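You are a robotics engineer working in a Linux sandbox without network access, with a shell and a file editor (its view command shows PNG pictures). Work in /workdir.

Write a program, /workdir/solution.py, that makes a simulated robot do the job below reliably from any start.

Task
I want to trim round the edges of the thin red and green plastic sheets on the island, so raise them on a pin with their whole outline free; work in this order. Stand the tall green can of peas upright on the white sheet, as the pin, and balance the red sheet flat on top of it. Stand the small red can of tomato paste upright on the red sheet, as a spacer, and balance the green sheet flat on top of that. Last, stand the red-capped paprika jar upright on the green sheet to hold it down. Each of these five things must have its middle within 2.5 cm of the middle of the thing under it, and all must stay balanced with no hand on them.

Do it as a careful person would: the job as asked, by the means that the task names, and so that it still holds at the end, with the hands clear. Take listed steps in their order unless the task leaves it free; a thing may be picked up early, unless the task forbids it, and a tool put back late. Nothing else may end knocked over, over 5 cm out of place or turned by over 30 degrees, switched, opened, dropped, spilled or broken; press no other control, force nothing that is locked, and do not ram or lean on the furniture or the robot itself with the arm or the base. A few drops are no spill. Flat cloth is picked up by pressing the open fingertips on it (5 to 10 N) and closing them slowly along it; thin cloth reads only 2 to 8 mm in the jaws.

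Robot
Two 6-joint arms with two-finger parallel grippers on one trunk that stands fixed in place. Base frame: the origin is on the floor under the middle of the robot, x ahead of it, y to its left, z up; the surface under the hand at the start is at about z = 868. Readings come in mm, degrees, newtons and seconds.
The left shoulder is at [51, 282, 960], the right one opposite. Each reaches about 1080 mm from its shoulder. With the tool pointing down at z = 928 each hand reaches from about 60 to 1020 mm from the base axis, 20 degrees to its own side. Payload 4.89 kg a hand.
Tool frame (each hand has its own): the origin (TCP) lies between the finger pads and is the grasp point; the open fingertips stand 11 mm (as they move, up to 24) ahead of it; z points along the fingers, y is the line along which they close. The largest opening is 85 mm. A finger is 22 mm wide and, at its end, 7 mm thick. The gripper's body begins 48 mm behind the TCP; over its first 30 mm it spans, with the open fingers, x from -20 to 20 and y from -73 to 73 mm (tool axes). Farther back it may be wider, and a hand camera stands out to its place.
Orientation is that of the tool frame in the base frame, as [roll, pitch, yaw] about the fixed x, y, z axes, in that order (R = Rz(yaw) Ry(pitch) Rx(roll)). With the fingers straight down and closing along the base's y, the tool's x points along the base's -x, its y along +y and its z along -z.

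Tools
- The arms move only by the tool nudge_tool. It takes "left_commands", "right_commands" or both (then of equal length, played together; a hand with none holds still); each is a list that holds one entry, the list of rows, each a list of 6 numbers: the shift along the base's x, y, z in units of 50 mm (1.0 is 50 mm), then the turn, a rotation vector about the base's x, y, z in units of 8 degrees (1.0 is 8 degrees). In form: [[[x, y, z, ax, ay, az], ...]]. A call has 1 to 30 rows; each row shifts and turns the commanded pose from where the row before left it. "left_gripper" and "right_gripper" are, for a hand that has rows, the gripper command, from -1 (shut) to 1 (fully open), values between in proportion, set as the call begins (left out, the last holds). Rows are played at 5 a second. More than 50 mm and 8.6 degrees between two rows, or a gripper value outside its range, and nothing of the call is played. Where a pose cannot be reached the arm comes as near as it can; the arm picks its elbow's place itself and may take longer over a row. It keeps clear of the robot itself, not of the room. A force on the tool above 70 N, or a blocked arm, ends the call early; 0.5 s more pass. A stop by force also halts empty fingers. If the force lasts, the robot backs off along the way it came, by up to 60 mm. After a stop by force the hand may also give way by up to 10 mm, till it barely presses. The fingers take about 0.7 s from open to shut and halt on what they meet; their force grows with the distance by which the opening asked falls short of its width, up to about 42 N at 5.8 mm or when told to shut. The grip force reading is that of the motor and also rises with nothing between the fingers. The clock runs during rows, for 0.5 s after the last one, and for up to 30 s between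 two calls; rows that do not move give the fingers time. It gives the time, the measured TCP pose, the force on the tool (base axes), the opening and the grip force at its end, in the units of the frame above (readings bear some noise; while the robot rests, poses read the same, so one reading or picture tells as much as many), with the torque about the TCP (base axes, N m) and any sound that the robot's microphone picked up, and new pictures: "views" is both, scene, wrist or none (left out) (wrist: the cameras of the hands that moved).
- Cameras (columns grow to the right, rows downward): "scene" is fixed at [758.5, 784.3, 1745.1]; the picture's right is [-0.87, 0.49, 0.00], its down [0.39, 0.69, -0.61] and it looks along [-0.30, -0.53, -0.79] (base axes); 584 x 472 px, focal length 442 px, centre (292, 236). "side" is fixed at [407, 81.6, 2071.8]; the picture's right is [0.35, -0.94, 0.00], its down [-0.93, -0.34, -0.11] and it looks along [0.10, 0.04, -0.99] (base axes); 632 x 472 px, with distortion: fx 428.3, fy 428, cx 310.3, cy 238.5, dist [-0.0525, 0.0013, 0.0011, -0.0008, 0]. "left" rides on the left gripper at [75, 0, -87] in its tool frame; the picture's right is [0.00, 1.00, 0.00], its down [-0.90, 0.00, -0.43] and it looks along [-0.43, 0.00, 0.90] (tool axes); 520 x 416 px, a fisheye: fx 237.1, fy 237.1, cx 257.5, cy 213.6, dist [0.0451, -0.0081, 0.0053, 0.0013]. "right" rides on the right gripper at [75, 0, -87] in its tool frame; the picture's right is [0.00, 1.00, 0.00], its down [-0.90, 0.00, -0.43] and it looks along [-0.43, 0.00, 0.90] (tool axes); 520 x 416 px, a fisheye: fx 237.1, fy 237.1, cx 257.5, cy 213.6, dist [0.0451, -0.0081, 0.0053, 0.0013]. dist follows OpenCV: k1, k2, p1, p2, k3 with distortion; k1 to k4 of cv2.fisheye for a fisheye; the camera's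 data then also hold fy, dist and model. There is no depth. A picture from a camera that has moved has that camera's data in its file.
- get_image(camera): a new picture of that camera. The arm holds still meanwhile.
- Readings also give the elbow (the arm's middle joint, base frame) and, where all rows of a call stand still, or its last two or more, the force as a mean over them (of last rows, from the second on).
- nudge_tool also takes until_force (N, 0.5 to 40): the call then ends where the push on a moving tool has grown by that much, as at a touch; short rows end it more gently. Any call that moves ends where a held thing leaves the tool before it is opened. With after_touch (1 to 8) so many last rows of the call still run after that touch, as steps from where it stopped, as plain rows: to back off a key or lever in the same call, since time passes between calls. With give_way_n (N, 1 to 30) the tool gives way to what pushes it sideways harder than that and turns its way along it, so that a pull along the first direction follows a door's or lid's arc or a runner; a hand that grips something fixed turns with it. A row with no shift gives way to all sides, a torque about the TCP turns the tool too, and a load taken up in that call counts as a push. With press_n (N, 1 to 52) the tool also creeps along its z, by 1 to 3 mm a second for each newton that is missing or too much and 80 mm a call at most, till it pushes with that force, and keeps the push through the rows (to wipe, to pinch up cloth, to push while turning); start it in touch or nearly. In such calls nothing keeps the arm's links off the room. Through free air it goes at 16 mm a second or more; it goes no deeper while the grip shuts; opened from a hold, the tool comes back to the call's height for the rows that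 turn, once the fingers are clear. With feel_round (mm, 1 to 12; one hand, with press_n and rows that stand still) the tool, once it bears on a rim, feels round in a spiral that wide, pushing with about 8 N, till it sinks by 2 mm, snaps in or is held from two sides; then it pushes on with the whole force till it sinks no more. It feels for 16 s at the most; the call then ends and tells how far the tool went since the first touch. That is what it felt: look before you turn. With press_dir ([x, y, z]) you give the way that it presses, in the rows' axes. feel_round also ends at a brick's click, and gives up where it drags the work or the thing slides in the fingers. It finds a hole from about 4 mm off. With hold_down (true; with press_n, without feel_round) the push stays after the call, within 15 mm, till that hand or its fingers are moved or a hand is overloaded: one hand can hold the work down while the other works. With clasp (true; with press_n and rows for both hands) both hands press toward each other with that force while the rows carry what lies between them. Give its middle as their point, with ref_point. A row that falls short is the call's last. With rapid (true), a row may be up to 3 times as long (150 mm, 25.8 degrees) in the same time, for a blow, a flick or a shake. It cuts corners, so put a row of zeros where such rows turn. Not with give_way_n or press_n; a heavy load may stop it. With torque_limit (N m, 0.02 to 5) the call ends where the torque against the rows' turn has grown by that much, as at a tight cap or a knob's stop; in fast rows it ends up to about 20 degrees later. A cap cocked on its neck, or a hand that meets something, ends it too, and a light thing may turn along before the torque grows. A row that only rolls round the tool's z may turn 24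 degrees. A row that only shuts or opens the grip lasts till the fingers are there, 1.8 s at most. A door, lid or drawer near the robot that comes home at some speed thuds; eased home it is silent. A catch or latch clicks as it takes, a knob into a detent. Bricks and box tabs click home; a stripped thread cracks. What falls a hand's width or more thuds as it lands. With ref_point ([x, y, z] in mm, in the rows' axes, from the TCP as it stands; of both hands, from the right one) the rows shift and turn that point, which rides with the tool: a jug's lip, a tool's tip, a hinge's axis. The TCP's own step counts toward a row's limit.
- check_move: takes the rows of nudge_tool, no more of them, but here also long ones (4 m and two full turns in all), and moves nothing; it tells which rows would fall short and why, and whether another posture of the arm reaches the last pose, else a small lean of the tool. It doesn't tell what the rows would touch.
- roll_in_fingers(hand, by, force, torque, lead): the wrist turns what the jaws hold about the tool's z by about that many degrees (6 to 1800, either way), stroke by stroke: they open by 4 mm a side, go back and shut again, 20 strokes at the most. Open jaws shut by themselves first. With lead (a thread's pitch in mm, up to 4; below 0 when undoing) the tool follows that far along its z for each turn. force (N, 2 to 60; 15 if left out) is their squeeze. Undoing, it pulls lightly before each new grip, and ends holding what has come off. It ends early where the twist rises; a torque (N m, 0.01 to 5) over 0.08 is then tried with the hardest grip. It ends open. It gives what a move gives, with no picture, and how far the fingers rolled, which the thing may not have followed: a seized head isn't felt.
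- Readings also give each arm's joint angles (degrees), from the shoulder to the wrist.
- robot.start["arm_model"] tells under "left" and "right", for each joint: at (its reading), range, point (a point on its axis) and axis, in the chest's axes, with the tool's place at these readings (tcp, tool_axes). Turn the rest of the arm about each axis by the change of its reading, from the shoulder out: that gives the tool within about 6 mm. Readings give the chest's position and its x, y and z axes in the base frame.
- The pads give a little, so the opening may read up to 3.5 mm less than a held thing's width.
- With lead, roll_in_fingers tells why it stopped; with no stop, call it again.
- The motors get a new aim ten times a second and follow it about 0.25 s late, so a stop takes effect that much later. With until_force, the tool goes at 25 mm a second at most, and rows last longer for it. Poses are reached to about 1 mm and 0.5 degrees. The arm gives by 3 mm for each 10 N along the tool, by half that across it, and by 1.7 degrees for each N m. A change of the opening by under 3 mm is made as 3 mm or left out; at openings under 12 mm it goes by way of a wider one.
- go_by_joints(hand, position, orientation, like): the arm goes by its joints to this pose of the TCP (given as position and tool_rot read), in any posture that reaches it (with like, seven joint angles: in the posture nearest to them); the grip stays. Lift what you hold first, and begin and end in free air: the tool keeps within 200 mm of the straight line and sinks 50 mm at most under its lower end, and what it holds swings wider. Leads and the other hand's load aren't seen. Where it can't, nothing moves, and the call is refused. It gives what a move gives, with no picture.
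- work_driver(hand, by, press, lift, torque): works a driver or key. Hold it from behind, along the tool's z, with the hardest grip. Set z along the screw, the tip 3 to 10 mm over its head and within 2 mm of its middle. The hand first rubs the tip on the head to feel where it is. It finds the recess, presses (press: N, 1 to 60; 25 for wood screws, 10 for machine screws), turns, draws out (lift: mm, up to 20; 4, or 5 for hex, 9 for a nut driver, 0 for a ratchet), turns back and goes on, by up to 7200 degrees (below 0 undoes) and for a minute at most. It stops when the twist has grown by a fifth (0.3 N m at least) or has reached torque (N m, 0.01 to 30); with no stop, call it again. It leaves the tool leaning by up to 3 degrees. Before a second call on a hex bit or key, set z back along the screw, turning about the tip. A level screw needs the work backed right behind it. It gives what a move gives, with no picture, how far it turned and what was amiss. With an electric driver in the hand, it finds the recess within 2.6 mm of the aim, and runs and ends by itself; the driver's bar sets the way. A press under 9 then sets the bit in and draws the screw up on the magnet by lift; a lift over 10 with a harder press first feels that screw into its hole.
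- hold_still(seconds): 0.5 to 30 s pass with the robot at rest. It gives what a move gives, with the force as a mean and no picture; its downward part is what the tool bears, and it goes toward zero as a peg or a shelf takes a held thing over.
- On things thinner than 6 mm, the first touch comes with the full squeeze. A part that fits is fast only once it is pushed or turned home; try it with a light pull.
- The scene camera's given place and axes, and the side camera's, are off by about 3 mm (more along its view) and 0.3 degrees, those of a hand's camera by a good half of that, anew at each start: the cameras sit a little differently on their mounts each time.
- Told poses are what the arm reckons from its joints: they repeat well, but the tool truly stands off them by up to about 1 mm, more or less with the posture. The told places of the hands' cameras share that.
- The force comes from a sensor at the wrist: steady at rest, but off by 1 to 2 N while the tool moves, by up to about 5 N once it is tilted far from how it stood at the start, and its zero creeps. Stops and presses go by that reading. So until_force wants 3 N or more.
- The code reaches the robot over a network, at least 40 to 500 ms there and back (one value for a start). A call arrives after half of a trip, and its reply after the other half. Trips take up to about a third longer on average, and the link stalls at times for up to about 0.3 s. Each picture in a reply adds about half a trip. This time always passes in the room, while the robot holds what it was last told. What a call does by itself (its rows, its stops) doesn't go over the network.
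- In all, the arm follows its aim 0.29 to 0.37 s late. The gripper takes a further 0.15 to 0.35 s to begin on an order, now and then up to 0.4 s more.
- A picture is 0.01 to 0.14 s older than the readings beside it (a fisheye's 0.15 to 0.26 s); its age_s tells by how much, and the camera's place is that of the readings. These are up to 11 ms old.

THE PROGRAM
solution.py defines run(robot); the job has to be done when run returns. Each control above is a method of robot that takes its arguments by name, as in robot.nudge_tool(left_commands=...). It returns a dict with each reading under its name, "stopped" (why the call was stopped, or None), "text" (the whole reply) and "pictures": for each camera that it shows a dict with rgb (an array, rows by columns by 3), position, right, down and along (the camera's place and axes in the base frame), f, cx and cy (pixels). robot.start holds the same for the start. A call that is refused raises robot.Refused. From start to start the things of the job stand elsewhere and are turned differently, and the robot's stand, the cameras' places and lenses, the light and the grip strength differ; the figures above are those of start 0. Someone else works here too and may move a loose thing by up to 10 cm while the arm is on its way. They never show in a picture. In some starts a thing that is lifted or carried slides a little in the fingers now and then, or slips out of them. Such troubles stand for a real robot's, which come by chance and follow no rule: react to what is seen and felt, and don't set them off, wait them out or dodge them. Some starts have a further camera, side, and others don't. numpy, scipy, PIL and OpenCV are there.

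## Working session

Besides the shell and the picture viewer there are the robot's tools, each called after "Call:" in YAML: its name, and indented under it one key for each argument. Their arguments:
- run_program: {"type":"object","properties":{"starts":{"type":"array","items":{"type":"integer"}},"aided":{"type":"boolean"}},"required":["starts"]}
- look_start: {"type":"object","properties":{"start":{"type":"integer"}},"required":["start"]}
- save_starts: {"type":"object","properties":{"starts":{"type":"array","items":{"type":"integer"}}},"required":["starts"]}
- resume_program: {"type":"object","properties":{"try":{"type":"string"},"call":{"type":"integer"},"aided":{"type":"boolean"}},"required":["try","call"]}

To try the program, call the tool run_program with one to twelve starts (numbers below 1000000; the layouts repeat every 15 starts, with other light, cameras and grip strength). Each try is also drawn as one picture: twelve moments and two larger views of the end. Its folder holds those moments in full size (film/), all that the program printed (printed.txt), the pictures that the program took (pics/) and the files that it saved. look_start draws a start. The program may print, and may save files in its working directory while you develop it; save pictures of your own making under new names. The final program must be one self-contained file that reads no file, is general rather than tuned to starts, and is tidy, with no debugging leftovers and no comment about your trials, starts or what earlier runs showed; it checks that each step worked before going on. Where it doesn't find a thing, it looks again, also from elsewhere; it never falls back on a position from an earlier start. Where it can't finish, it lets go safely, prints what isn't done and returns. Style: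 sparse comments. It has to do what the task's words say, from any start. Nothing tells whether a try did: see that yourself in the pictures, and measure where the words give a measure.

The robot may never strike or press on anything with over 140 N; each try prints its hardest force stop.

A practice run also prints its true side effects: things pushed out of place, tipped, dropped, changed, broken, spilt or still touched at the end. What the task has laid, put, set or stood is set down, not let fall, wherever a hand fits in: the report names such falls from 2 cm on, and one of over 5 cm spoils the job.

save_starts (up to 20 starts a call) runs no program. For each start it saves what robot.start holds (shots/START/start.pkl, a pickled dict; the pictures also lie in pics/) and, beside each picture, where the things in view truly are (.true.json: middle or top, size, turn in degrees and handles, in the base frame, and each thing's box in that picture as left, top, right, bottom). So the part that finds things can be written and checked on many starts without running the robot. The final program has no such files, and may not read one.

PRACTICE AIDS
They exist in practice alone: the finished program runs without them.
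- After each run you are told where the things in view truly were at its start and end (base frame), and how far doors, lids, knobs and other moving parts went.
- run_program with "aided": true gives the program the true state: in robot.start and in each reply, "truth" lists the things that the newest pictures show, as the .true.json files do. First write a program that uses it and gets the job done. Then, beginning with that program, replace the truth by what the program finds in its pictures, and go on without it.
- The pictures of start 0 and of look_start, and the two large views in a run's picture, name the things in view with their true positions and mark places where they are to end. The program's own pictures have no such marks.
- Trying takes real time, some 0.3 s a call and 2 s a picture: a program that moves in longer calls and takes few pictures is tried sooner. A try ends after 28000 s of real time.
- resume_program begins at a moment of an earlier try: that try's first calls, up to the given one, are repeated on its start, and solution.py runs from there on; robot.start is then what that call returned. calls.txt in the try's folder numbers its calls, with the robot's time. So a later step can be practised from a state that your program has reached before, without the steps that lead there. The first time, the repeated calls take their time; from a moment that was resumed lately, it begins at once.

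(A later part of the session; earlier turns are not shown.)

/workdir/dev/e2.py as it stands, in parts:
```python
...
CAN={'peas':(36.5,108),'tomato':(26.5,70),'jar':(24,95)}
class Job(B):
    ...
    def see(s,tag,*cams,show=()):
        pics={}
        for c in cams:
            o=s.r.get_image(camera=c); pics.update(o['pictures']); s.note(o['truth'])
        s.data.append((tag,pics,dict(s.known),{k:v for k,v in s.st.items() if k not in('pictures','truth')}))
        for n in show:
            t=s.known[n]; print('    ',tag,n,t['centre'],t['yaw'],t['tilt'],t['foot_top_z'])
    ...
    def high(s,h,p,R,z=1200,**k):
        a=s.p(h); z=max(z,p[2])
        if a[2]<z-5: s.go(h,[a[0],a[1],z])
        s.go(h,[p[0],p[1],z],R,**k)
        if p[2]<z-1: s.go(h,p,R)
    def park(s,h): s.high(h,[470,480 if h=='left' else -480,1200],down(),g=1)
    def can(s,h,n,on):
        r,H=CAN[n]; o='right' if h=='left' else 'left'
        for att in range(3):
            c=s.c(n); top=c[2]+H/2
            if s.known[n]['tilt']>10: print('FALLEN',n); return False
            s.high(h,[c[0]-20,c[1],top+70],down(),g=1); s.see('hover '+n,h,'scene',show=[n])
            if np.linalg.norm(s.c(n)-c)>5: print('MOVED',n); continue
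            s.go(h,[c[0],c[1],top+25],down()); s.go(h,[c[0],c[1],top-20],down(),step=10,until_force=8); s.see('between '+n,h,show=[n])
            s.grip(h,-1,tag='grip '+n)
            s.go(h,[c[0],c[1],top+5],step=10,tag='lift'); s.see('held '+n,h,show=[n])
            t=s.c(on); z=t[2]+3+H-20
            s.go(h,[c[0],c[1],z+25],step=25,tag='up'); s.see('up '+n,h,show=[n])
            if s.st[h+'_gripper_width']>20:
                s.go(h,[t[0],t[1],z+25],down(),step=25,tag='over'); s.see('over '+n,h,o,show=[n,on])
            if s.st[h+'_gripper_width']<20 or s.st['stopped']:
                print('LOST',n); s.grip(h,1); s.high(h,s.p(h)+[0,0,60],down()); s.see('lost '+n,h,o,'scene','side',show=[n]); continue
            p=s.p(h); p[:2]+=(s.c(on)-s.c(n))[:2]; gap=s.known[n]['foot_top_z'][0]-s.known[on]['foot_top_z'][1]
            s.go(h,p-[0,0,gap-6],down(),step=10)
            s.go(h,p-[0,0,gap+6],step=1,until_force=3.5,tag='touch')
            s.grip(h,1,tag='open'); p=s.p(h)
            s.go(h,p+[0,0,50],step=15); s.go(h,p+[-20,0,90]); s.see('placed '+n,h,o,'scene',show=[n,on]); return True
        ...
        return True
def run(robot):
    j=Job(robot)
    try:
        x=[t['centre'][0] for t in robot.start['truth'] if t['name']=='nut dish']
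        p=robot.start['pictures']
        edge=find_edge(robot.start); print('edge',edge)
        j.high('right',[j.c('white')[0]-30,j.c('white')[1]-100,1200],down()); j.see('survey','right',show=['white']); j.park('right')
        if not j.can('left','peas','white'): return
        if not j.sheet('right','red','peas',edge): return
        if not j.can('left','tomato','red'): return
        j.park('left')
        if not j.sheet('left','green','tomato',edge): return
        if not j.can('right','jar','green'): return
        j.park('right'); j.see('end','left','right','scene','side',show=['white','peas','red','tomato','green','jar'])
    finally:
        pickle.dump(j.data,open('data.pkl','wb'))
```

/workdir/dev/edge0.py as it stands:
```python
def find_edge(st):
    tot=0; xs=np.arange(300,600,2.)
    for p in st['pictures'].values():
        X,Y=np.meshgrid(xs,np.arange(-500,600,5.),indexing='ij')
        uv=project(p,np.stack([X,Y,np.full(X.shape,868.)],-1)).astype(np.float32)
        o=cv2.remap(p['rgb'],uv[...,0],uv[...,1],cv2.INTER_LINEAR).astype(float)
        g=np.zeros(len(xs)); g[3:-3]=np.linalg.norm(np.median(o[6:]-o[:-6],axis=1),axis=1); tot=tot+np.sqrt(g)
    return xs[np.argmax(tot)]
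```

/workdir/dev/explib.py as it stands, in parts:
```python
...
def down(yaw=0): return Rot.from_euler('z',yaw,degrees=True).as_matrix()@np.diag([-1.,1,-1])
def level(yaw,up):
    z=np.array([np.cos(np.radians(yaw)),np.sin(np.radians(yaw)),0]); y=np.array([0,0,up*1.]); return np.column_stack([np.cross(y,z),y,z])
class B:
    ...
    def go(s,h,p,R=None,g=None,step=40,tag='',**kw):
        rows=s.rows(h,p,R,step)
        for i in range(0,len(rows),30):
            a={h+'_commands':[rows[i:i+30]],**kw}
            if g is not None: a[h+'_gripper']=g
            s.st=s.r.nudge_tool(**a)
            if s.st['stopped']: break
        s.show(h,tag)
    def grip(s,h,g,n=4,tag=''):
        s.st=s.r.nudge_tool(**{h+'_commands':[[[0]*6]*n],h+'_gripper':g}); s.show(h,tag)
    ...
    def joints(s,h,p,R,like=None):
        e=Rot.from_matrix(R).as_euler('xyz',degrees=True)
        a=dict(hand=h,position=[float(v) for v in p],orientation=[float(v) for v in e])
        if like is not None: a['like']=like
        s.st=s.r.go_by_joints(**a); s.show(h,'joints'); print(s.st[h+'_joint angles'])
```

```bash
cd /workdir; cut -c1-190 runs/003_start1/printed.txt | head -85; ls runs/003_start1
```

```text
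edge 448.0
     survey white [610.0, 112.0, 871.0] 0.0 0 [868.0, 874.0]
     hover peas peas [714.0, 315.0, 922.0] -88.0 0 [868.0, 976.0]
     between peas peas [714.0, 315.0, 922.0] -88.0 0 [868.0, 976.0]
grip peas left t 16.3 p [714.3, 315.1, 956.3] r [-179.7, 0.3, -180.0] F [-0.2, 0.4, 0.3] T [-0.01, -0.05, 0.05] w 74.0 30.8 stop None
lift left t 17.7 p [714.2, 315.3, 980.6] r [-179.7, 0.3, -180.0] F [-0.5, 0.3, -4.4] T [-0.06, -0.05, -0.02] w 74.0 30.5 stop None
     held peas peas [714.0, 315.0, 946.0] -88.0 0 [892.0, 1000.0]
up left t 18.8 p [713.8, 314.3, 988.3] r [-179.7, 0.4, -180.0] F [-0.7, -2.0, 0.4] T [-0.07, -0.09, -0.01] w 74.4 2.0 stop None
     up peas peas [713.0, 314.0, 922.0] -87.0 0 [868.0, 976.0]
over left t 21.7 p [610.8, 114.2, 988.5] r [179.6, 0.3, -179.9] F [0.6, 4.9, 6.6] T [0.13, -0.12, 0.0] w 74.0 30.6 stop None
     over peas peas [610.0, 114.0, 923.0] -87.0 1 [868.0, 977.0]
     over peas white [569.0, 7.0, 871.0] 1.0 0 [868.0, 874.0]
touch left t 27.0 p [569.9, 6.4, 994.2] r [-179.7, -0.1, -179.9] F [0.4, 0.5, -2.2] T [-0.04, 0.0, 0.03] w 74.0 30.6 stop stopped in row 7 (left hand): the force on the tool changed by as mu
open left t 29.0 p [569.8, 6.4, 994.2] r [-179.7, -0.1, -179.9] F [0.6, 0.4, 0.9] T [-0.04, 0.1, 0.02] w 85.2 0.1 stop None
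     placed peas peas [567.0, 14.0, 926.0] -87.0 8 [867.0, 985.0]
     placed peas white [551.0, -76.0, 871.0] 11.0 0 [868.0, 874.0]
     hover red red [504.0, 253.0, 871.0] -16.0 0 [868.0, 874.0]
touch left t 41.2 p [519.1, 252.9, 884.9] r [179.7, 0.2, 164.1] F [-1.1, 0.8, 2.1] T [-0.1, -0.04, -0.02] w 85.2 0.1 stop stopped in row 7 (left hand): the force on the tool changed by as mu
drag left t 43.7 p [499.6, 252.9, 884.8] r [179.9, 0.2, -180.0] F [2.6, 0.8, 10.0] T [-0.1, 0.13, 0.18] w 85.6 1.0 stop None
     dragged red red [485.0, 249.0, 871.0] -2.0 0 [868.0, 874.0]
     hover red red [485.0, 249.0, 871.0] -2.0 0 [868.0, 874.0]
joints right t 58.1 p [419.9, -200.1, 1150.1] r [90.0, -0.1, 132.2] F [1.7, 3.0, -1.4] T [0.15, -0.18, -0.15] w 85.2 0.0 stop None
[-27.3, -36.8, 0.0, 134.2, 7.3, -20.4, -89.9]
pre right t 62.4 p [354.9, 150.2, 871.6] r [89.9, 0.0, 132.0] F [1.6, 2.9, -1.6] T [0.16, -0.2, -0.15] w 42.4 0.2 stop None
[55.9, 31.9, 0.0, 121.2, 63.3, -103.9, -90.0]
     pre red red [485.0, 249.0, 871.0] -2.0 0 [868.0, 874.0]
grip red right t 68.2 p [404.2, 194.0, 871.4] r [90.2, 0.0, 132.0] F [2.0, 2.7, -0.7] T [0.2, -0.28, -0.1] w 6.0 30.2 stop None
lift right t 70.0 p [402.3, 193.8, 885.0] r [90.3, 0.3, 132.0] F [1.6, 2.6, -3.5] T [0.09, -0.09, -0.14] w 6.0 30.2 stop None
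     held red red [537.0, 249.0, 884.0] -2.0 1 [878.0, 889.0]
up right t 78.6 p [470.0, 194.3, 1008.4] r [89.3, 0.1, 132.0] F [1.6, 2.2, -4.0] T [0.14, -0.15, -0.11] w 6.0 30.3 stop None
     up red red [551.0, 249.0, 1009.0] -3.0 0 [1005.0, 1013.0]
     up red peas [567.0, 14.0, 926.0] -87.0 8 [867.0, 985.0]
over right t 82.1 p [484.4, -41.0, 1008.6] r [90.1, 0.1, 132.0] F [1.5, 3.3, -3.0] T [0.05, -0.03, -0.2] w 6.0 30.3 stop None
     over red red [565.0, 14.0, 1008.0] -3.0 1 [1004.0, 1012.0]
     over red peas [567.0, 14.0, 926.0] -87.0 8 [867.0, 985.0]
before right t 84.9 p [486.0, -40.8, 994.2] r [90.1, 0.1, 132.0] F [2.1, 2.5, -2.9] T [0.03, -0.04, -0.05] w 6.0 30.2 stop None
touch right t 87.7 p [487.0, -40.7, 986.9] r [89.7, 0.4, 132.0] F [2.3, 3.1, -1.2] T [0.12, -0.23, -0.16] w 6.0 30.1 stop stopped in row 11 (right hand): the force on the tool changed by as 
rest right t 88.8 p [487.1, -40.7, 986.9] r [89.6, 0.0, 131.9] F [2.0, 3.3, -0.9] T [0.16, -0.28, -0.2] w 6.0 30.5 stop None
     touch red red [568.0, 14.0, 987.0] -3.0 0 [983.0, 991.0]
open right t 90.9 p [487.0, -40.7, 987.0] r [90.1, 0.0, 131.9] F [1.6, 3.1, -1.1] T [0.12, -0.15, -0.16] w 30.0 0.0 stop None
     placed red red [571.0, 17.0, 984.0] -2.0 7 [969.0, 998.0]
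     placed red peas [572.0, 17.0, 926.0] -86.0 7 [867.0, 985.0]
joints right t 98.0 p [450.9, -330.1, 1200.0] r [179.8, 0.0, 179.9] F [0.9, -0.5, -0.4] T [0.04, 0.12, 0.0] w 30.0 0.1 stop None
[-6.7, -14.7, 0.0, 94.2, 79.5, 89.8, -6.6]
     hover tomato tomato [641.0, 527.0, 903.0] -176.0 0 [868.0, 938.0]
     between tomato tomato [641.0, 527.0, 903.0] -176.0 0 [868.0, 938.0]
grip tomato left t 109.1 p [640.8, 527.4, 918.4] r [179.7, -0.3, -180.0] F [0.1, 1.2, 0.6] T [-0.12, 0.02, 0.03] w 53.2 30.8 stop None
lift left t 110.5 p [641.2, 526.5, 942.4] r [179.7, -0.3, -180.0] F [-0.3, -0.4, -0.6] T [0.06, -0.04, -0.03] w 53.2 30.5 stop None
     held tomato tomato [641.0, 527.0, 927.0] -176.0 0 [892.0, 962.0]
up left t 112.4 p [641.4, 527.1, 1061.8] r [179.7, -0.3, -180.0] F [0.1, 0.4, -2.1] T [-0.06, 0.04, 0.0] w 52.8 28.6 stop None
     up tomato tomato [642.0, 527.0, 1046.0] -180.0 0 [1011.0, 1081.0]
over left t 114.9 p [612.0, 320.1, 1061.9] r [179.8, -0.2, -180.0] F [-1.5, 0.4, 0.6] T [-0.07, -0.18, -0.01] w 22.1 1.4 stop stopped in row 9 (left hand): the held thing left the tool; the 
     over tomato tomato [620.0, 371.0, 903.0] 180.0 0 [868.0, 938.0]
     over tomato red [571.0, 17.0, 984.0] -2.0 7 [969.0, 998.0]
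LOST tomato
     lost tomato tomato [620.0, 371.0, 903.0] 180.0 0 [868.0, 938.0]
     hover tomato tomato [620.0, 371.0, 903.0] 180.0 0 [868.0, 938.0]
     between tomato tomato [620.0, 371.0, 903.0] 180.0 0 [868.0, 938.0]
grip tomato left t 132.2 p [620.6, 371.5, 918.1] r [-179.9, 0.0, 180.0] F [-0.1, 0.3, -0.2] T [-0.06, -0.04, 0.02] w 52.4 30.8 stop None
lift left t 133.5 p [620.1, 371.2, 943.3] r [-179.9, 0.0, 180.0] F [-0.2, 0.6, -1.8] T [-0.06, 0.0, 0.0] w 52.4 30.6 stop None
     held tomato tomato [619.0, 371.0, 928.0] 180.0 0 [893.0, 963.0]
up left t 135.4 p [619.2, 371.0, 1061.3] r [-179.9, 0.1, 180.0] F [0.0, -0.3, -2.3] T [0.06, 0.0, -0.01] w 52.4 30.4 stop None
     up tomato tomato [619.0, 371.0, 1046.0] 180.0 0 [1011.0, 1081.0]
over left t 137.9 p [595.7, 192.3, 1061.3] r [-179.9, 0.2, 180.0] F [-0.4, 0.7, 0.0] T [-0.1, -0.05, 0.01] w 0.0 3.5 stop stopped in row 8 (left hand): the held thing left the tool; the comm
     over tomato tomato [602.0, 239.0, 903.0] 180.0 0 [868.0, 938.0]
     over tomato red [571.0, 17.0, 984.0] -2.0 7 [969.0, 998.0]
LOST tomato
     lost tomato tomato [602.0, 239.0, 903.0] 180.0 0 [868.0, 938.0]
     hover tomato tomato [602.0, 239.0, 903.0] 180.0 0 [868.0, 938.0]
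     between tomato tomato [602.0, 239.0, 903.0] 180.0 0 [868.0, 938.0]
grip tomato left t 155.6 p [602.6, 239.9, 919.1] r [-179.7, 0.2, -180.0] F [-0.3, -0.5, 3.1] T [-0.03, -0.06, 0.03] w 52.8 30.7 stop None
lift left t 156.9 p [601.9, 238.5, 941.8] r [-179.6, 0.2, 180.0] F [-0.4, -0.6, -1.5] T [0.09, -0.03, 0.0] w 52.8 30.7 stop None
     held tomato tomato [601.0, 238.0, 922.0] 180.0 0 [887.0, 957.0]
up left t 158.8 p [601.5, 238.8, 1062.4] r [-179.7, 0.1, -180.0] F [0.5, 0.6, -1.5] T [-0.09, 0.08, -0.01] w 52.8 30.2 stop None
     up tomato tomato [601.0, 238.0, 1043.0] 180.0 0 [1008.0, 1078.0]
over left t 161.5 p [571.2, 17.6, 1062.7] r [-180.0, 0.2, -179.9] F [-0.9, -0.1, -1.8] T [-0.02, -0.1, -0.01] w 52.8 30.6 stop None
     over tomato tomato [571.0, 17.0, 1043.0] 180.0 0 [1008.0, 1078.0]
     over tomato red [571.0, 17.0, 984.0] -2.0 7 [969.0, 998.0]
touch left t 165.9 p [571.5, 17.2, 1046.7] r [-180.0, 0.2, -179.9] F [0.0, -0.1, -1.6] T [0.02, 0.0, 0.01] w 52.8 30.0 stop None
open left t 168.1 p [571.6, 17.2, 1046.6] r [179.6, -0.1, -179.9] F [-0.2, 0.4, 0.4] T [-0.09, 0.0, 0.01] w 84.8 0.1 stop None
     placed tomato tomato [570.0, 20.0, 1021.0] -180.0 7 [983.0, 1060.0]
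     placed tomato red [571.0, 17.0, 984.0] -2.0 7 [969.0, 998.0]
     hover green green [622.0, -205.0, 871.0] 11.0 0 [868.0, 874.0]
touch right t 183.0 p [637.1, -204.9, 884.8] r [-180.0, -0.1, -168.9] F [0.6, -0.2, 1.6] T [-0.02, 0.06, 0.02] w 85.2 0.5 stop stopped in row 7 (right hand): the force on the tool changed by
drag right t 189.3 p [499.1, -205.2, 884.5] r [-179.9, 0.3, -179.6] F [3.4, -0.5, 9.6] T [0.06, 0.17, 0.18] w 85.6 1.5 stop None
calls.txt
data.pkl
film
film.png
pics
printed.txt
solution.py
```

View /workdir/runs/003_start1/film.png

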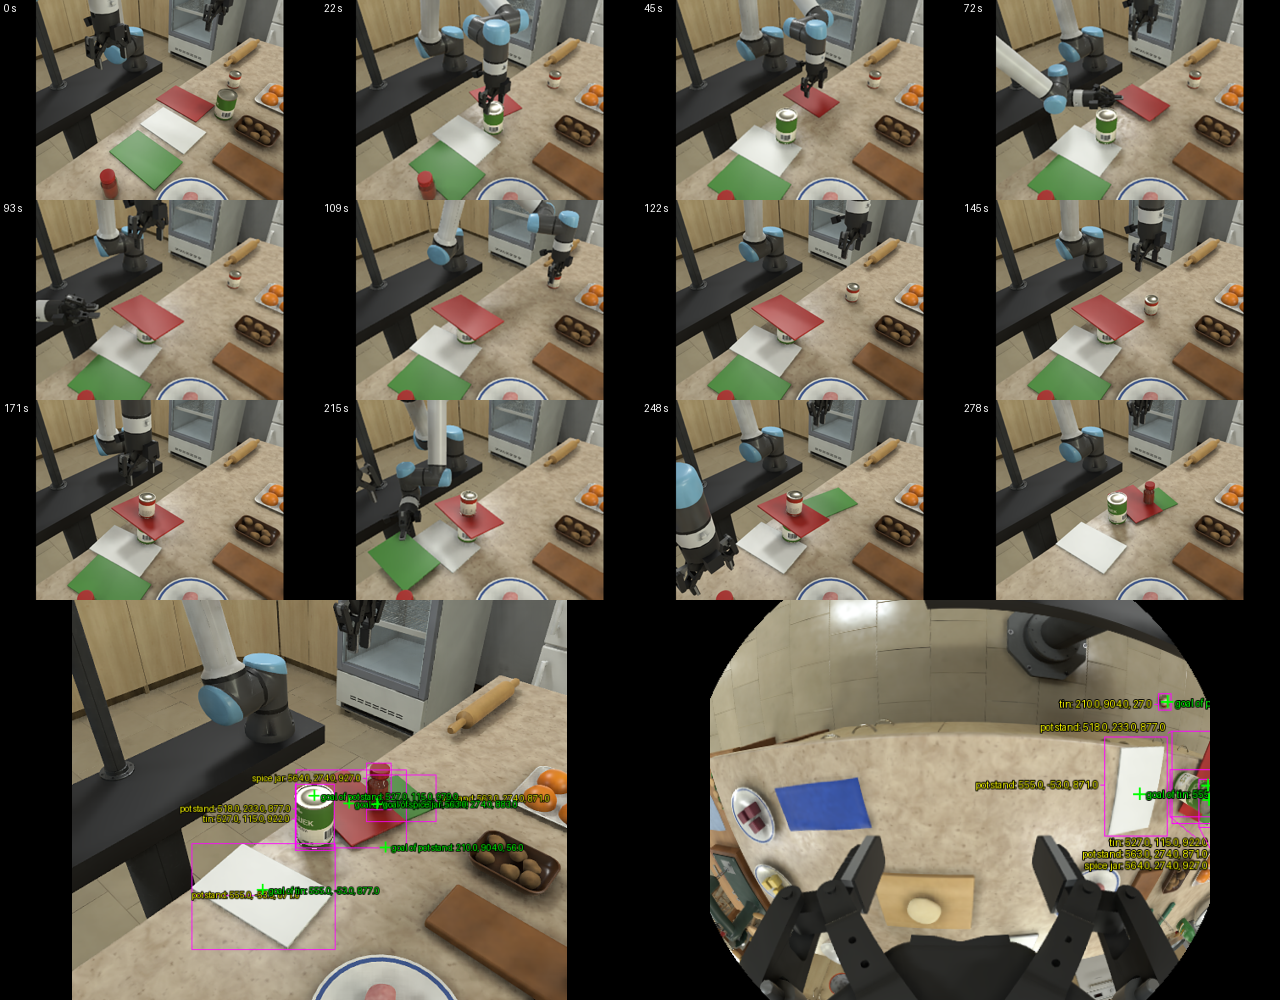

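```bash
cd /workdir; python3 - <<'EOF'
s=open('dev/e2.py').read()
a=s.index("    def can(s"); b=s.index("def run(robot)")
new='''    def held(s,h,n,tag,*cams):
        s.see(tag+' '+n,*cams); rel=s.c(n)-s.p(h); t=s.known[n]
        if s.rel is None: s.rel=rel; s.t0=s.st['clock']; return True
        d=rel-s.rel; s.rel=rel
        if np.linalg.norm(d)>3 or s.st['stopped']: print('EVENT',n,tag,'dt',round(s.st['clock']-s.t0,1),'shift',d,'hand',s.p(h),'now',t['centre'],t['yaw'],t['tilt'],'w',s.st[h+'_gripper_width'],s.st[h+'_gripper_force'],(s.st['stopped'] or '')[:60])
        return np.linalg.norm(d)<18 and not s.st['stopped']
    def show(s,h,tag=''):
        if tag: super().show(h,tag)
    def can(s,h,n,on):
        r,H=CAN[n]; o='right' if h=='left' else 'left'; sg=1 if h=='left' else -1
        for att in range(6):
            c=s.c(n); top=c[2]+H/2
            if s.known[n]['tilt']>10: print('EVENT FALLEN',n); return False
            s.high(h,[c[0]-20,c[1],top+70],down(),g=1); s.see('hover '+n,h)
            if np.linalg.norm(s.c(n)-c)>5: print('EVENT MOVED',n,s.c(n)-c,s.known[n]['yaw']); continue
            s.go(h,[c[0],c[1],top+25],down()); s.go(h,[c[0],c[1],top-20],down(),step=10,until_force=8)
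            s.grip(h,-1); s.rel=None; s.held(h,n,'gripped',h)
            t=s.c(on); z=t[2]+3+H-20; zc=868+H-20+60; k=170 if n!='peas' else 0
            way=[('lift',[c[0],c[1],max(zc,top)]),('stage',[t[0],t[1]+sg*k,max(zc,top)])]
            if k: way+=[('up',[t[0],t[1]+sg*k,z+20])]
            way+=[('over',[t[0],t[1],z+20])]; ok=True
            for tag,p in way:
                s.go(h,p,down(),step=25)
                if not s.held(h,n,tag,h): ok=False; break
            if not ok:
                s.grip(h,1); s.go(h,s.p(h)+[0,0,80],down()); s.see('lost '+n,h,o,'scene',show=[n]); continue
            p=s.p(h); p[:2]+=(s.c(on)-s.c(n))[:2]; gap=s.known[n]['foot_top_z'][0]-s.known[on]['foot_top_z'][1]
            s.go(h,p-[0,0,gap-6],down(),step=10)
            s.go(h,p-[0,0,gap+6],step=2,until_force=3.5,tag='touch')
            s.grip(h,1); p=s.p(h)
            s.go(h,p+[0,0,50],step=15); s.go(h,p+[-20,0,90]); s.see('placed '+n,h,'scene',show=[n,on]); return True
    def sheet(s,h,n,on,edge):
        o='right' if h=='left' else 'left'; sg=1 if h=='right' else -1
        for big in range(4):
            if s.known[n]['tilt']>5: print('EVENT LEANING',n); return False
            for att in range(5):
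                c=s.c(n); s.high(o,[c[0]+10,c[1],1090],down(),g=1); s.see('hover '+n,o)
                if np.linalg.norm(s.c(n)-c)>5: print('EVENT MOVED',n,s.c(n)-c,s.known[n]['yaw']); continue
                yaw=(s.known[n]['yaw']+90)%180-90; dx=edge+35-c[0]
                if abs(dx)<5 and abs(yaw)<4: break
                s.go(o,[c[0]+15,c[1],893],down(yaw),step=30); s.go(o,[c[0]+15,c[1],878],step=2,until_force=4)
                k=int(abs(dx)/8)+2
                s.st=s.r.nudge_tool(**{o+'_commands':[[[0]*6]*3+[[dx/k/50,0,0,0,0,-yaw/k/8]]*k]},press_n=10)
                s.go(o,s.p(o)+[0,0,40],step=20); s.see('dragged '+n,o)
            c=s.c(n); z=s.known[on]['foot_top_z'][1]+3; t=s.c(on)
            s.high(o,[t[0]+10,t[1]+sg*60,z+220],down(),z=1250)
            R=level(42*sg,sg); d=R[:,2]; g=c+[-82,-55*sg,0]
            s.high(h,[450,-330*sg,1200],down())
            s.joints(h,[400,-100*sg,1120],R,like=[25,0,0,120,30,-65,-90*sg if h=='right' else 90])
            pre=g-65*d
            s.go(h,[pre[0],pre[1],1020],R,g=0); s.go(h,pre,R,tag='pre'); s.see('pre '+n,o,h)
            if np.linalg.norm(s.c(n)-c)>5: print('EVENT MOVED late',n,s.c(n)-c)
            g+=s.c(n)-c; c=s.c(n)
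            s.go(h,g,R,step=10,until_force=6); s.grip(h,-1); s.rel=None; s.held(h,n,'gripped',o)
            ok=True
            for tag,p in (('lift',g+[0,0,15]),('in',g+[60,0,15]),('up',[g[0]+60,g[1],z+20]),('over',g-c+[t[0],t[1],z+20])):
                s.go(h,p,R,step=20)
                if not s.held(h,n,tag,o): ok=False; break
            if ok:
                p=s.p(h); p[:2]+=(s.c(on)-s.c(n))[:2]; gap=s.c(n)[2]-z
                s.go(h,p-[0,0,gap-6],R,step=10); s.see('side '+n,h)
                s.go(h,p-[0,0,gap+6],step=1.5,until_force=3,tag='touch')
            else: s.see('lost '+n,h,'scene','side',show=[n])
            s.grip(h,-0.3)
            s.go(h,s.p(h)-90*d,R,step=15); s.see('placed '+n,o,h,'scene',show=[n,on])
            p=s.p(h); s.go(h,[min(p[0],400),p[1],1120],R); s.go(h,[400,-100*sg,1120],R); s.joints(h,[450,-330*sg,1200],down(),like=[10,0,0,85,85,90,10])
            if ok: return True
'''
s=s[:a]+new+s[b:]
s=s.replace("        j.park('left')\n","        j.park('left')\n").replace("j.park('right'); j.see('end'","j.park('right'); j.see('end'")
open('dev/e2.py','w').write(s)
EOF
sed -i "s/s.st=s.r.go_by_joints(\*\*a); s.show(h,'joints'); print(s.st\[h+'_joint angles'\])/s.st=s.r.go_by_joints(**a)/" dev/explib.py
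(cat dev/explib.py; echo "import cv2"; sed -n '/^def project/,/^def ortho/p' dev/geo.py | head -n -1; cat dev/edge0.py dev/e2.py) > solution.py
```

```text
(no output)
```

Call:
run_program:
  starts: [0,1,2,3,4,5,6,7,8,9,10,13]
  aided: true

```text
start 0: the program ran to its end; ended at 600 s after 354 calls; force stops 15, the hardest at 214 N; side effects: spare board on the floor; spare board was dropped, not set down; picture: runs/004_start0/film.png
truly, at the start (base frame, mm): tin middle [570.0, 147.0, 922.0], turned -92.0 degrees; pot stand middle [631.0, -4.0, 871.0], turned 178.0 degrees; pot stand middle [592.0, 293.0, 871.0], turned 0.0 degrees; tin middle [576.0, 604.0, 903.0], turned -178.0 degrees; pot stand middle [648.0, -208.0, 871.0], turned 0.0 degrees; spice jar middle [617.0, -509.0, 915.0], turned -92.0 degrees
truly, at the end (base frame, mm): tin middle [631.0, -4.0, 928.0], turned -92.0 degrees; pot stand middle [631.0, -4.0, 871.0], turned 178.0 degrees; pot stand middle [631.0, -4.0, 985.0], turned 0.0 degrees; tin middle [631.0, -4.0, 1023.0], turned -178.0 degrees; pot stand middle [334.0, -198.0, 3.0], turned -77.0 degrees; spice jar middle [617.0, -509.0, 915.0], turned -92.0 degrees
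truly, parts that move: bowl cupboard left door turns from 0 (shut) to 105 (open) degrees: 0 at the start, 0 to 0 on the way, 0 at the end; tool chest top drawer slides from 0 (shut) to 224 (open) mm: 0 at the start, 0 to 0 on the way, 0 at the end; tool chest third drawer slides from 0 (shut) to 224 (open) mm: 0 at the start, 0 to 0 on the way, 0 at the end; bowl cupboard right door turns from 0 (shut) to 105 (open) degrees: 0 at the start, 0 to 0 on the way, -0 at the end
s much as was asked; the commanded pose now lies on the row's line, as far along as the tool got
     placed tomato tomato [631.0, -4.0, 1023.0] -178.0 0 [988.0, 1058.0]
     placed tomato red [631.0, -4.0, 985.0] 0.0 0 [982.0, 988.0]
pre left t 176.6 p [409.2, -109.8, 871.0] r [-90.0, -0.4, -132.0] F [0.6, -0.3, -0.6] T [-0.11, -0.03, -0.09] w 42.5 0.0 stop None
EVENT green in dt 3.7 shift [ 0.3  0.8 -0.2] hand [ 506.3 -153.3  886.2] now [588.0, -208.0, 886.0] 0.0 0 w 6.0 40.8 stopped in row 4 (left hand): the force on the tool passed i
     lost green green [587.0, -209.0, 886.0] 0.0 0 [883.0, 889.0]
     placed green green [523.0, -153.0, 873.0] -1.0 1 [868.0, 878.0]
     placed green tomato [631.0, -4.0, 1023.0] -178.0 0 [988.0, 1058.0]
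EVENT MOVED green [-189.  -45. -870.] -77.0
pre left t 294.6 p [203.7, -99.0, 868.1] r [-90.1, 0.3, -131.9] F [0.3, -0.5, -0.9] T [-0.13, -0.05, -0.03] w 42.8 0.1 stop None
EVENT green lift dt 2.7 shift [ 0.  -0.1  4.8] hand [203.7 -98.8 863.4] now [334.0, -198.0, 3.0] -77.0 0 w 0.0 34.0 
EVENT green up dt 9.2 shift [-107.3   44.5 -216.8] hand [ 311.  -143.3 1080.1] now [334.0, -198.0, 3.0] -77.0 0 w 0.0 33.9 
     lost green green [334.0, -198.0, 3.0] -77.0 0 [0.0, 6.0]
     placed green green [334.0, -198.0, 3.0] -77.0 0 [0.0, 6.0]
     placed green tomato [631.0, -4.0, 1023.0] -178.0 0 [988.0, 1058.0]
pre left t 431.8 p [204.0, -100.2, 868.4] r [-89.9, 0.0, -131.9] F [0.5, -0.6, -0.6] T [-0.11, -0.03, -0.06] w 42.8 0.0 stop None
EVENT green lift dt 2.7 shift [-0.9  0.3  5.8] hand [ 204.7 -100.1  862.6] now [334.0, -198.0, 3.0] -77.0 0 w 0.0 32.6 
EVENT green up dt 9.2 shift [-107.4   43.  -218.3] hand [ 312.1 -143.1 1080.8] now [334.0, -198.0, 3.0] -77.0 0 w 0.0 32.4 
     lost green green [334.0, -198.0, 3.0] -77.0 0 [0.0, 6.0]
     placed green green [334.0, -198.0, 3.0] -77.0 0 [0.0, 6.0]
     placed green tomato [631.0, -4.0, 1023.0] -178.0 0 [988.0, 1058.0]
pre left t 569.9 p [204.2, -99.5, 868.5] r [-89.9, 0.1, -131.9] F [0.3, -0.8, -0.8] T [-0.12, -0.05, -0.02] w 42.8 0.0 stop None
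EVENT green lift dt 2.6 shift [0.  0.1 6.1] hand [204.2 -99.5 862.6] now [334.0, -198.0, 3.0] -77.0 0 w 0.0 33.7 
EVENT green up dt 9.2 shift [-108.    42.2 -218.1] hand [ 312.2 -141.7 1080.6] now [334.0, -198.0, 3.0] -77.0 0 w 0.0 34.1 
     lost green green [334.0, -198.0, 3.0] -77.0 0 [0.0, 6.0]
     placed green green [334.0, -198.0, 3.0] -77.0 0 [0.0, 6.0]
     placed green tomato [631.0, -4.0, 1023.0] -178.0 0 [988.0, 1058.0]

start 1: the program ran to its end; ended at 255 s after 191 calls; force stops 1, the hardest at 70 N; side effects: none; picture: runs/004_start1/film.png
truly, at the start (base frame, mm): tin middle [714.0, 315.0, 922.0], turned -88.0 degrees; pot stand middle [610.0, 112.0, 871.0], turned 0.0 degrees; pot stand middle [548.0, 270.0, 871.0], turned 0.0 degrees; tin middle [641.0, 527.0, 903.0], turned -176.0 degrees; pot stand middle [628.0, -55.0, 871.0], turned 0.0 degrees; spice jar middle [646.0, -216.0, 915.0], turned -102.0 degrees; walnut middle [814.0, 333.0, 883.0], turned 12.0 degrees; orange half middle [819.0, 529.0, 889.0], turned 20.0 degrees; walnut middle [817.0, 281.0, 886.0], turned 4.0 degrees; walnut middle [860.0, 323.0, 886.0], turned 6.0 degrees; orange half middle [819.0, 611.0, 889.0], turned 48.0 degrees; nut dish middle [860.0, 302.0, 880.0], turned 0.0 degrees
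truly, at the end (base frame, mm): tin middle [610.0, 112.0, 928.0], turned -88.0 degrees; pot stand middle [610.0, 113.0, 871.0], turned 0.0 degrees; pot stand middle [610.0, 115.0, 985.0], turned -3.0 degrees; tin middle [609.0, 117.0, 1023.0], turned -180.0 degrees; pot stand middle [608.0, 117.0, 1061.0], turned -3.0 degrees; spice jar middle [608.0, 117.0, 1111.0], turned -101.0 degrees
truly, parts that move: nut cracker lever turns from 0 (shut) to 62 (open) degrees: -0 at the start, -0 to -0 on the way, -0 at the end; citrus press ram slides from 0 (shut) to 72 (open) mm: -0 at the start, -0 to -0 on the way, -0 at the end; bowl cupboard left door turns from 0 (shut) to 105 (open) degrees: 0 at the start, 0 to 0 on the way, 0 at the end; tool chest top drawer slides from 0 (shut) to 224 (open) mm: 0 at the start, 0 to 0 on the way, 0 at the end
ch as was asked; the commanded pose now lies on the row's line, as far along as the tool got
     placed red red [610.0, 113.0, 985.0] 0.0 0 [982.0, 988.0]
     placed red peas [610.0, 112.0, 928.0] -88.0 0 [874.0, 982.0]
touch left t 113.9 p [609.6, 113.8, 1038.9] r [179.9, 0.0, -180.0] F [0.0, 0.3, -1.3] T [-0.02, 0.0, 0.02] w 53.2 30.6 stop stopped in row 6 (left hand): the force on the tool changed by as much as was asked; the commanded pose now lies on the row's line, as far along as the tool got
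     placed tomato tomato [610.0, 113.0, 1023.0] -176.0 0 [988.0, 1058.0]
     placed tomato red [610.0, 113.0, 985.0] 0.0 0 [982.0, 988.0]
pre left t 154.6 p [355.7, 44.8, 871.5] r [-90.1, 0.1, -132.1] F [-1.2, -1.7, -3.7] T [-0.39, -0.42, 0.25] w 42.4 0.0 stop None
EVENT green in dt 2.7 shift [-0.2 -0.1  0. ] hand [455.5   1.1 886.6] now [538.0, -53.0, 886.0] 0.0 0 w 6.0 30.2 stopped in row 3 (left hand): the force on the tool passed i
     lost green green [538.0, -53.0, 886.0] 0.0 0 [883.0, 890.0]
     placed green green [482.0, -25.0, 873.0] -7.0 1 [868.0, 877.0]
     placed green tomato [610.0, 114.0, 1023.0] -176.0 0 [988.0, 1058.0]
pre left t 193.9 p [351.6, 72.7, 870.8] r [-89.9, 0.0, -132.0] F [-2.3, -1.7, -4.4] T [-0.44, -0.5, 0.34] w 42.8 0.1 stop None
touch left t 211.3 p [526.6, 171.7, 1060.3] r [-89.7, 0.2, -132.1] F [-2.3, -2.2, -4.2] T [-0.28, -0.24, 0.42] w 6.0 30.5 stop stopped in row 8 (left hand): the force on the tool changed by as much as was asked; the commanded pose now lies on the row's line, as far along as the tool got
     placed green green [608.0, 117.0, 1061.0] -3.0 0 [1058.0, 1064.0]
     placed green tomato [609.0, 117.0, 1023.0] -180.0 0 [988.0, 1058.0]
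touch right t 244.5 p [608.1, 117.1, 1138.4] r [180.0, 0.0, 179.9] F [0.2, 0.3, 1.6] T [-0.04, 0.04, 0.01] w 47.5 29.7 stop stopped in row 7 (right hand): the force on the tool changed by as much as was asked; the commanded pose now lies on the row's line, as far along as the tool got
     placed jar jar [608.0, 117.0, 1111.0] -101.0 0 [1064.0, 1159.0]
     placed jar green [608.0, 117.0, 1061.0] -3.0 0 [1058.0, 1064.0]
     end white [610.0, 113.0, 871.0] 0.0 0 [868.0, 874.0]
     end peas [610.0, 112.0, 928.0] -88.0 0 [874.0, 982.0]
     end red [610.0, 115.0, 985.0] -3.0 0 [982.0, 988.0]
     end tomato [609.0, 117.0, 1023.0] -180.0 0 [988.0, 1058.0]
     end green [608.0, 117.0, 1061.0] -3.0 0 [1058.0, 1064.0]
     end jar [608.0, 117.0, 1111.0] -101.0 0 [1064.0, 1159.0]

start 2: the program crashed; ended at 118 s after 78 calls; force stops 1, the hardest at 70 N; side effects: spare board tipped; spare board on the floor; spare board is still touched; spare board was dropped, not set down; picture: runs/004_start2/film.png
truly, at the start (base frame, mm): tin middle [660.0, 50.0, 922.0], turned 0.0 degrees; pot stand middle [559.0, -102.0, 871.0], turned -172.0 degrees; pot stand middle [572.0, 170.0, 871.0], turned 0.0 degrees; tin middle [687.0, 324.0, 903.0], turned 110.0 degrees; pot stand middle [541.0, -291.0, 871.0], turned 0.0 degrees; spice jar middle [638.0, -541.0, 915.0], turned 140.0 degrees; ball of mince middle [794.0, -280.0, 895.0], turned -96.0 degrees; ball of mince middle [816.0, -333.0, 895.0], turned 82.0 degrees; plate middle [820.0, -300.0, 879.0], turned 0.0 degrees; ball of mince middle [850.0, -287.0, 895.0], turned 73.0 degrees; walnut middle [764.0, 141.0, 883.0], turned 12.0 degrees; walnut middle [767.0, 89.0, 886.0], turned 4.0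 degrees; walnut middle [810.0, 131.0, 886.0], turned 6.0 degrees; nut dish middle [810.0, 110.0, 880.0], turned 0.0 degrees; walnut middle [815.0, 81.0, 884.0], turned 4.0 degrees; walnut middle [845.0, 122.0, 884.0], turned -12.0 degrees
truly, at the end (base frame, mm): tin middle [559.0, -101.0, 928.0], turned 5.0 degrees; pot stand middle [559.0, -102.0, 871.0], turned -172.0 degrees; pot stand middle [187.0, 100.0, 78.0], turned -149.0 degrees; tin middle [687.0, 324.0, 903.0], turned 110.0 degrees; pot stand middle [541.0, -291.0, 871.0], turned 0.0 degrees; spice jar middle [638.0, -541.0, 915.0], turned 140.0 degrees
truly, parts that move: nut cracker lever turns from 0 (shut) to 62 (open) degrees: -0 at the start, -0 to -0 on the way, -0 at the end; bowl cupboard left door turns from 0 (shut) to 105 (open) degrees: 0 at the start, 0 to 0 on the way, 0 at the end
edge 402.0
     survey white [559.0, -102.0, 871.0] -172.0 0 [868.0, 874.0]
EVENT MOVED peas [-35.   6.   0.] 5.0
touch left t 30.4 p [558.6, -101.5, 961.9] r [-180.0, 0.1, 179.9] F [-0.2, -0.1, -3.2] T [0.03, -0.06, 0.0] w 73.3 22.1 stop stopped in row 6 (left hand): the force on the tool changed by as much as was asked; the commanded pose now lies on the row's line, as far along as the tool got
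     placed peas peas [559.0, -101.0, 928.0] 5.0 0 [874.0, 982.0]
     placed peas white [559.0, -102.0, 871.0] -172.0 0 [868.0, 874.0]
pre right t 73.8 p [306.8, 70.3, 871.1] r [90.0, 0.1, 131.9] F [-0.1, -4.3, -0.6] T [0.03, -0.11, 0.55] w 43.2 0.2 stop None
EVENT red in dt 3.5 shift [ 0.5 -1.   0.3] hand [405.9 114.8 885.4] now [488.0, 170.0, 885.0] 0.0 0 w 5.9 21.1 stopped in row 3 (right hand): the force on the tool passed 
     lost red red [488.0, 170.0, 885.0] 0.0 0 [881.0, 889.0]
     placed red red [422.0, 114.0, 873.0] 2.0 1 [868.0, 878.0]
     placed red peas [559.0, -101.0, 928.0] 5.0 0 [874.0, 982.0]
EVENT MOVED red [-236.  -14. -795.] -149.0
Traceback (most recent call last):
  File "solution.py", line 168, in run
    if not j.sheet('right','red','peas',edge): return
           ~~~~~~~^^^^^^^^^^^^^^^^^^^^^^^^^^^
  File "solution.py", line 135, in sheet
    s.st=s.r.nudge_tool(**{o+'_commands':[[[0]*6]*3+[[dx/k/50,0,0,0,0,-yaw/k/8]]*k]},press_n=10)
         ~~~~~~~~~~~~~~^^^^^^^^^^^^^^^^^^^^^^^^^^^^^^^^^^^^^^^^^^^^^^^^^^^^^^^^^^^^^^^^^^^^^^^^^
Refused: the rows must be a list of 1 to 30 entries

start 3: the program ran to its end; ended at 206 s after 140 calls; force stops 5, the hardest at 93 N; side effects: spare board tipped; spare board on the floor; picture: runs/004_start3/film.png
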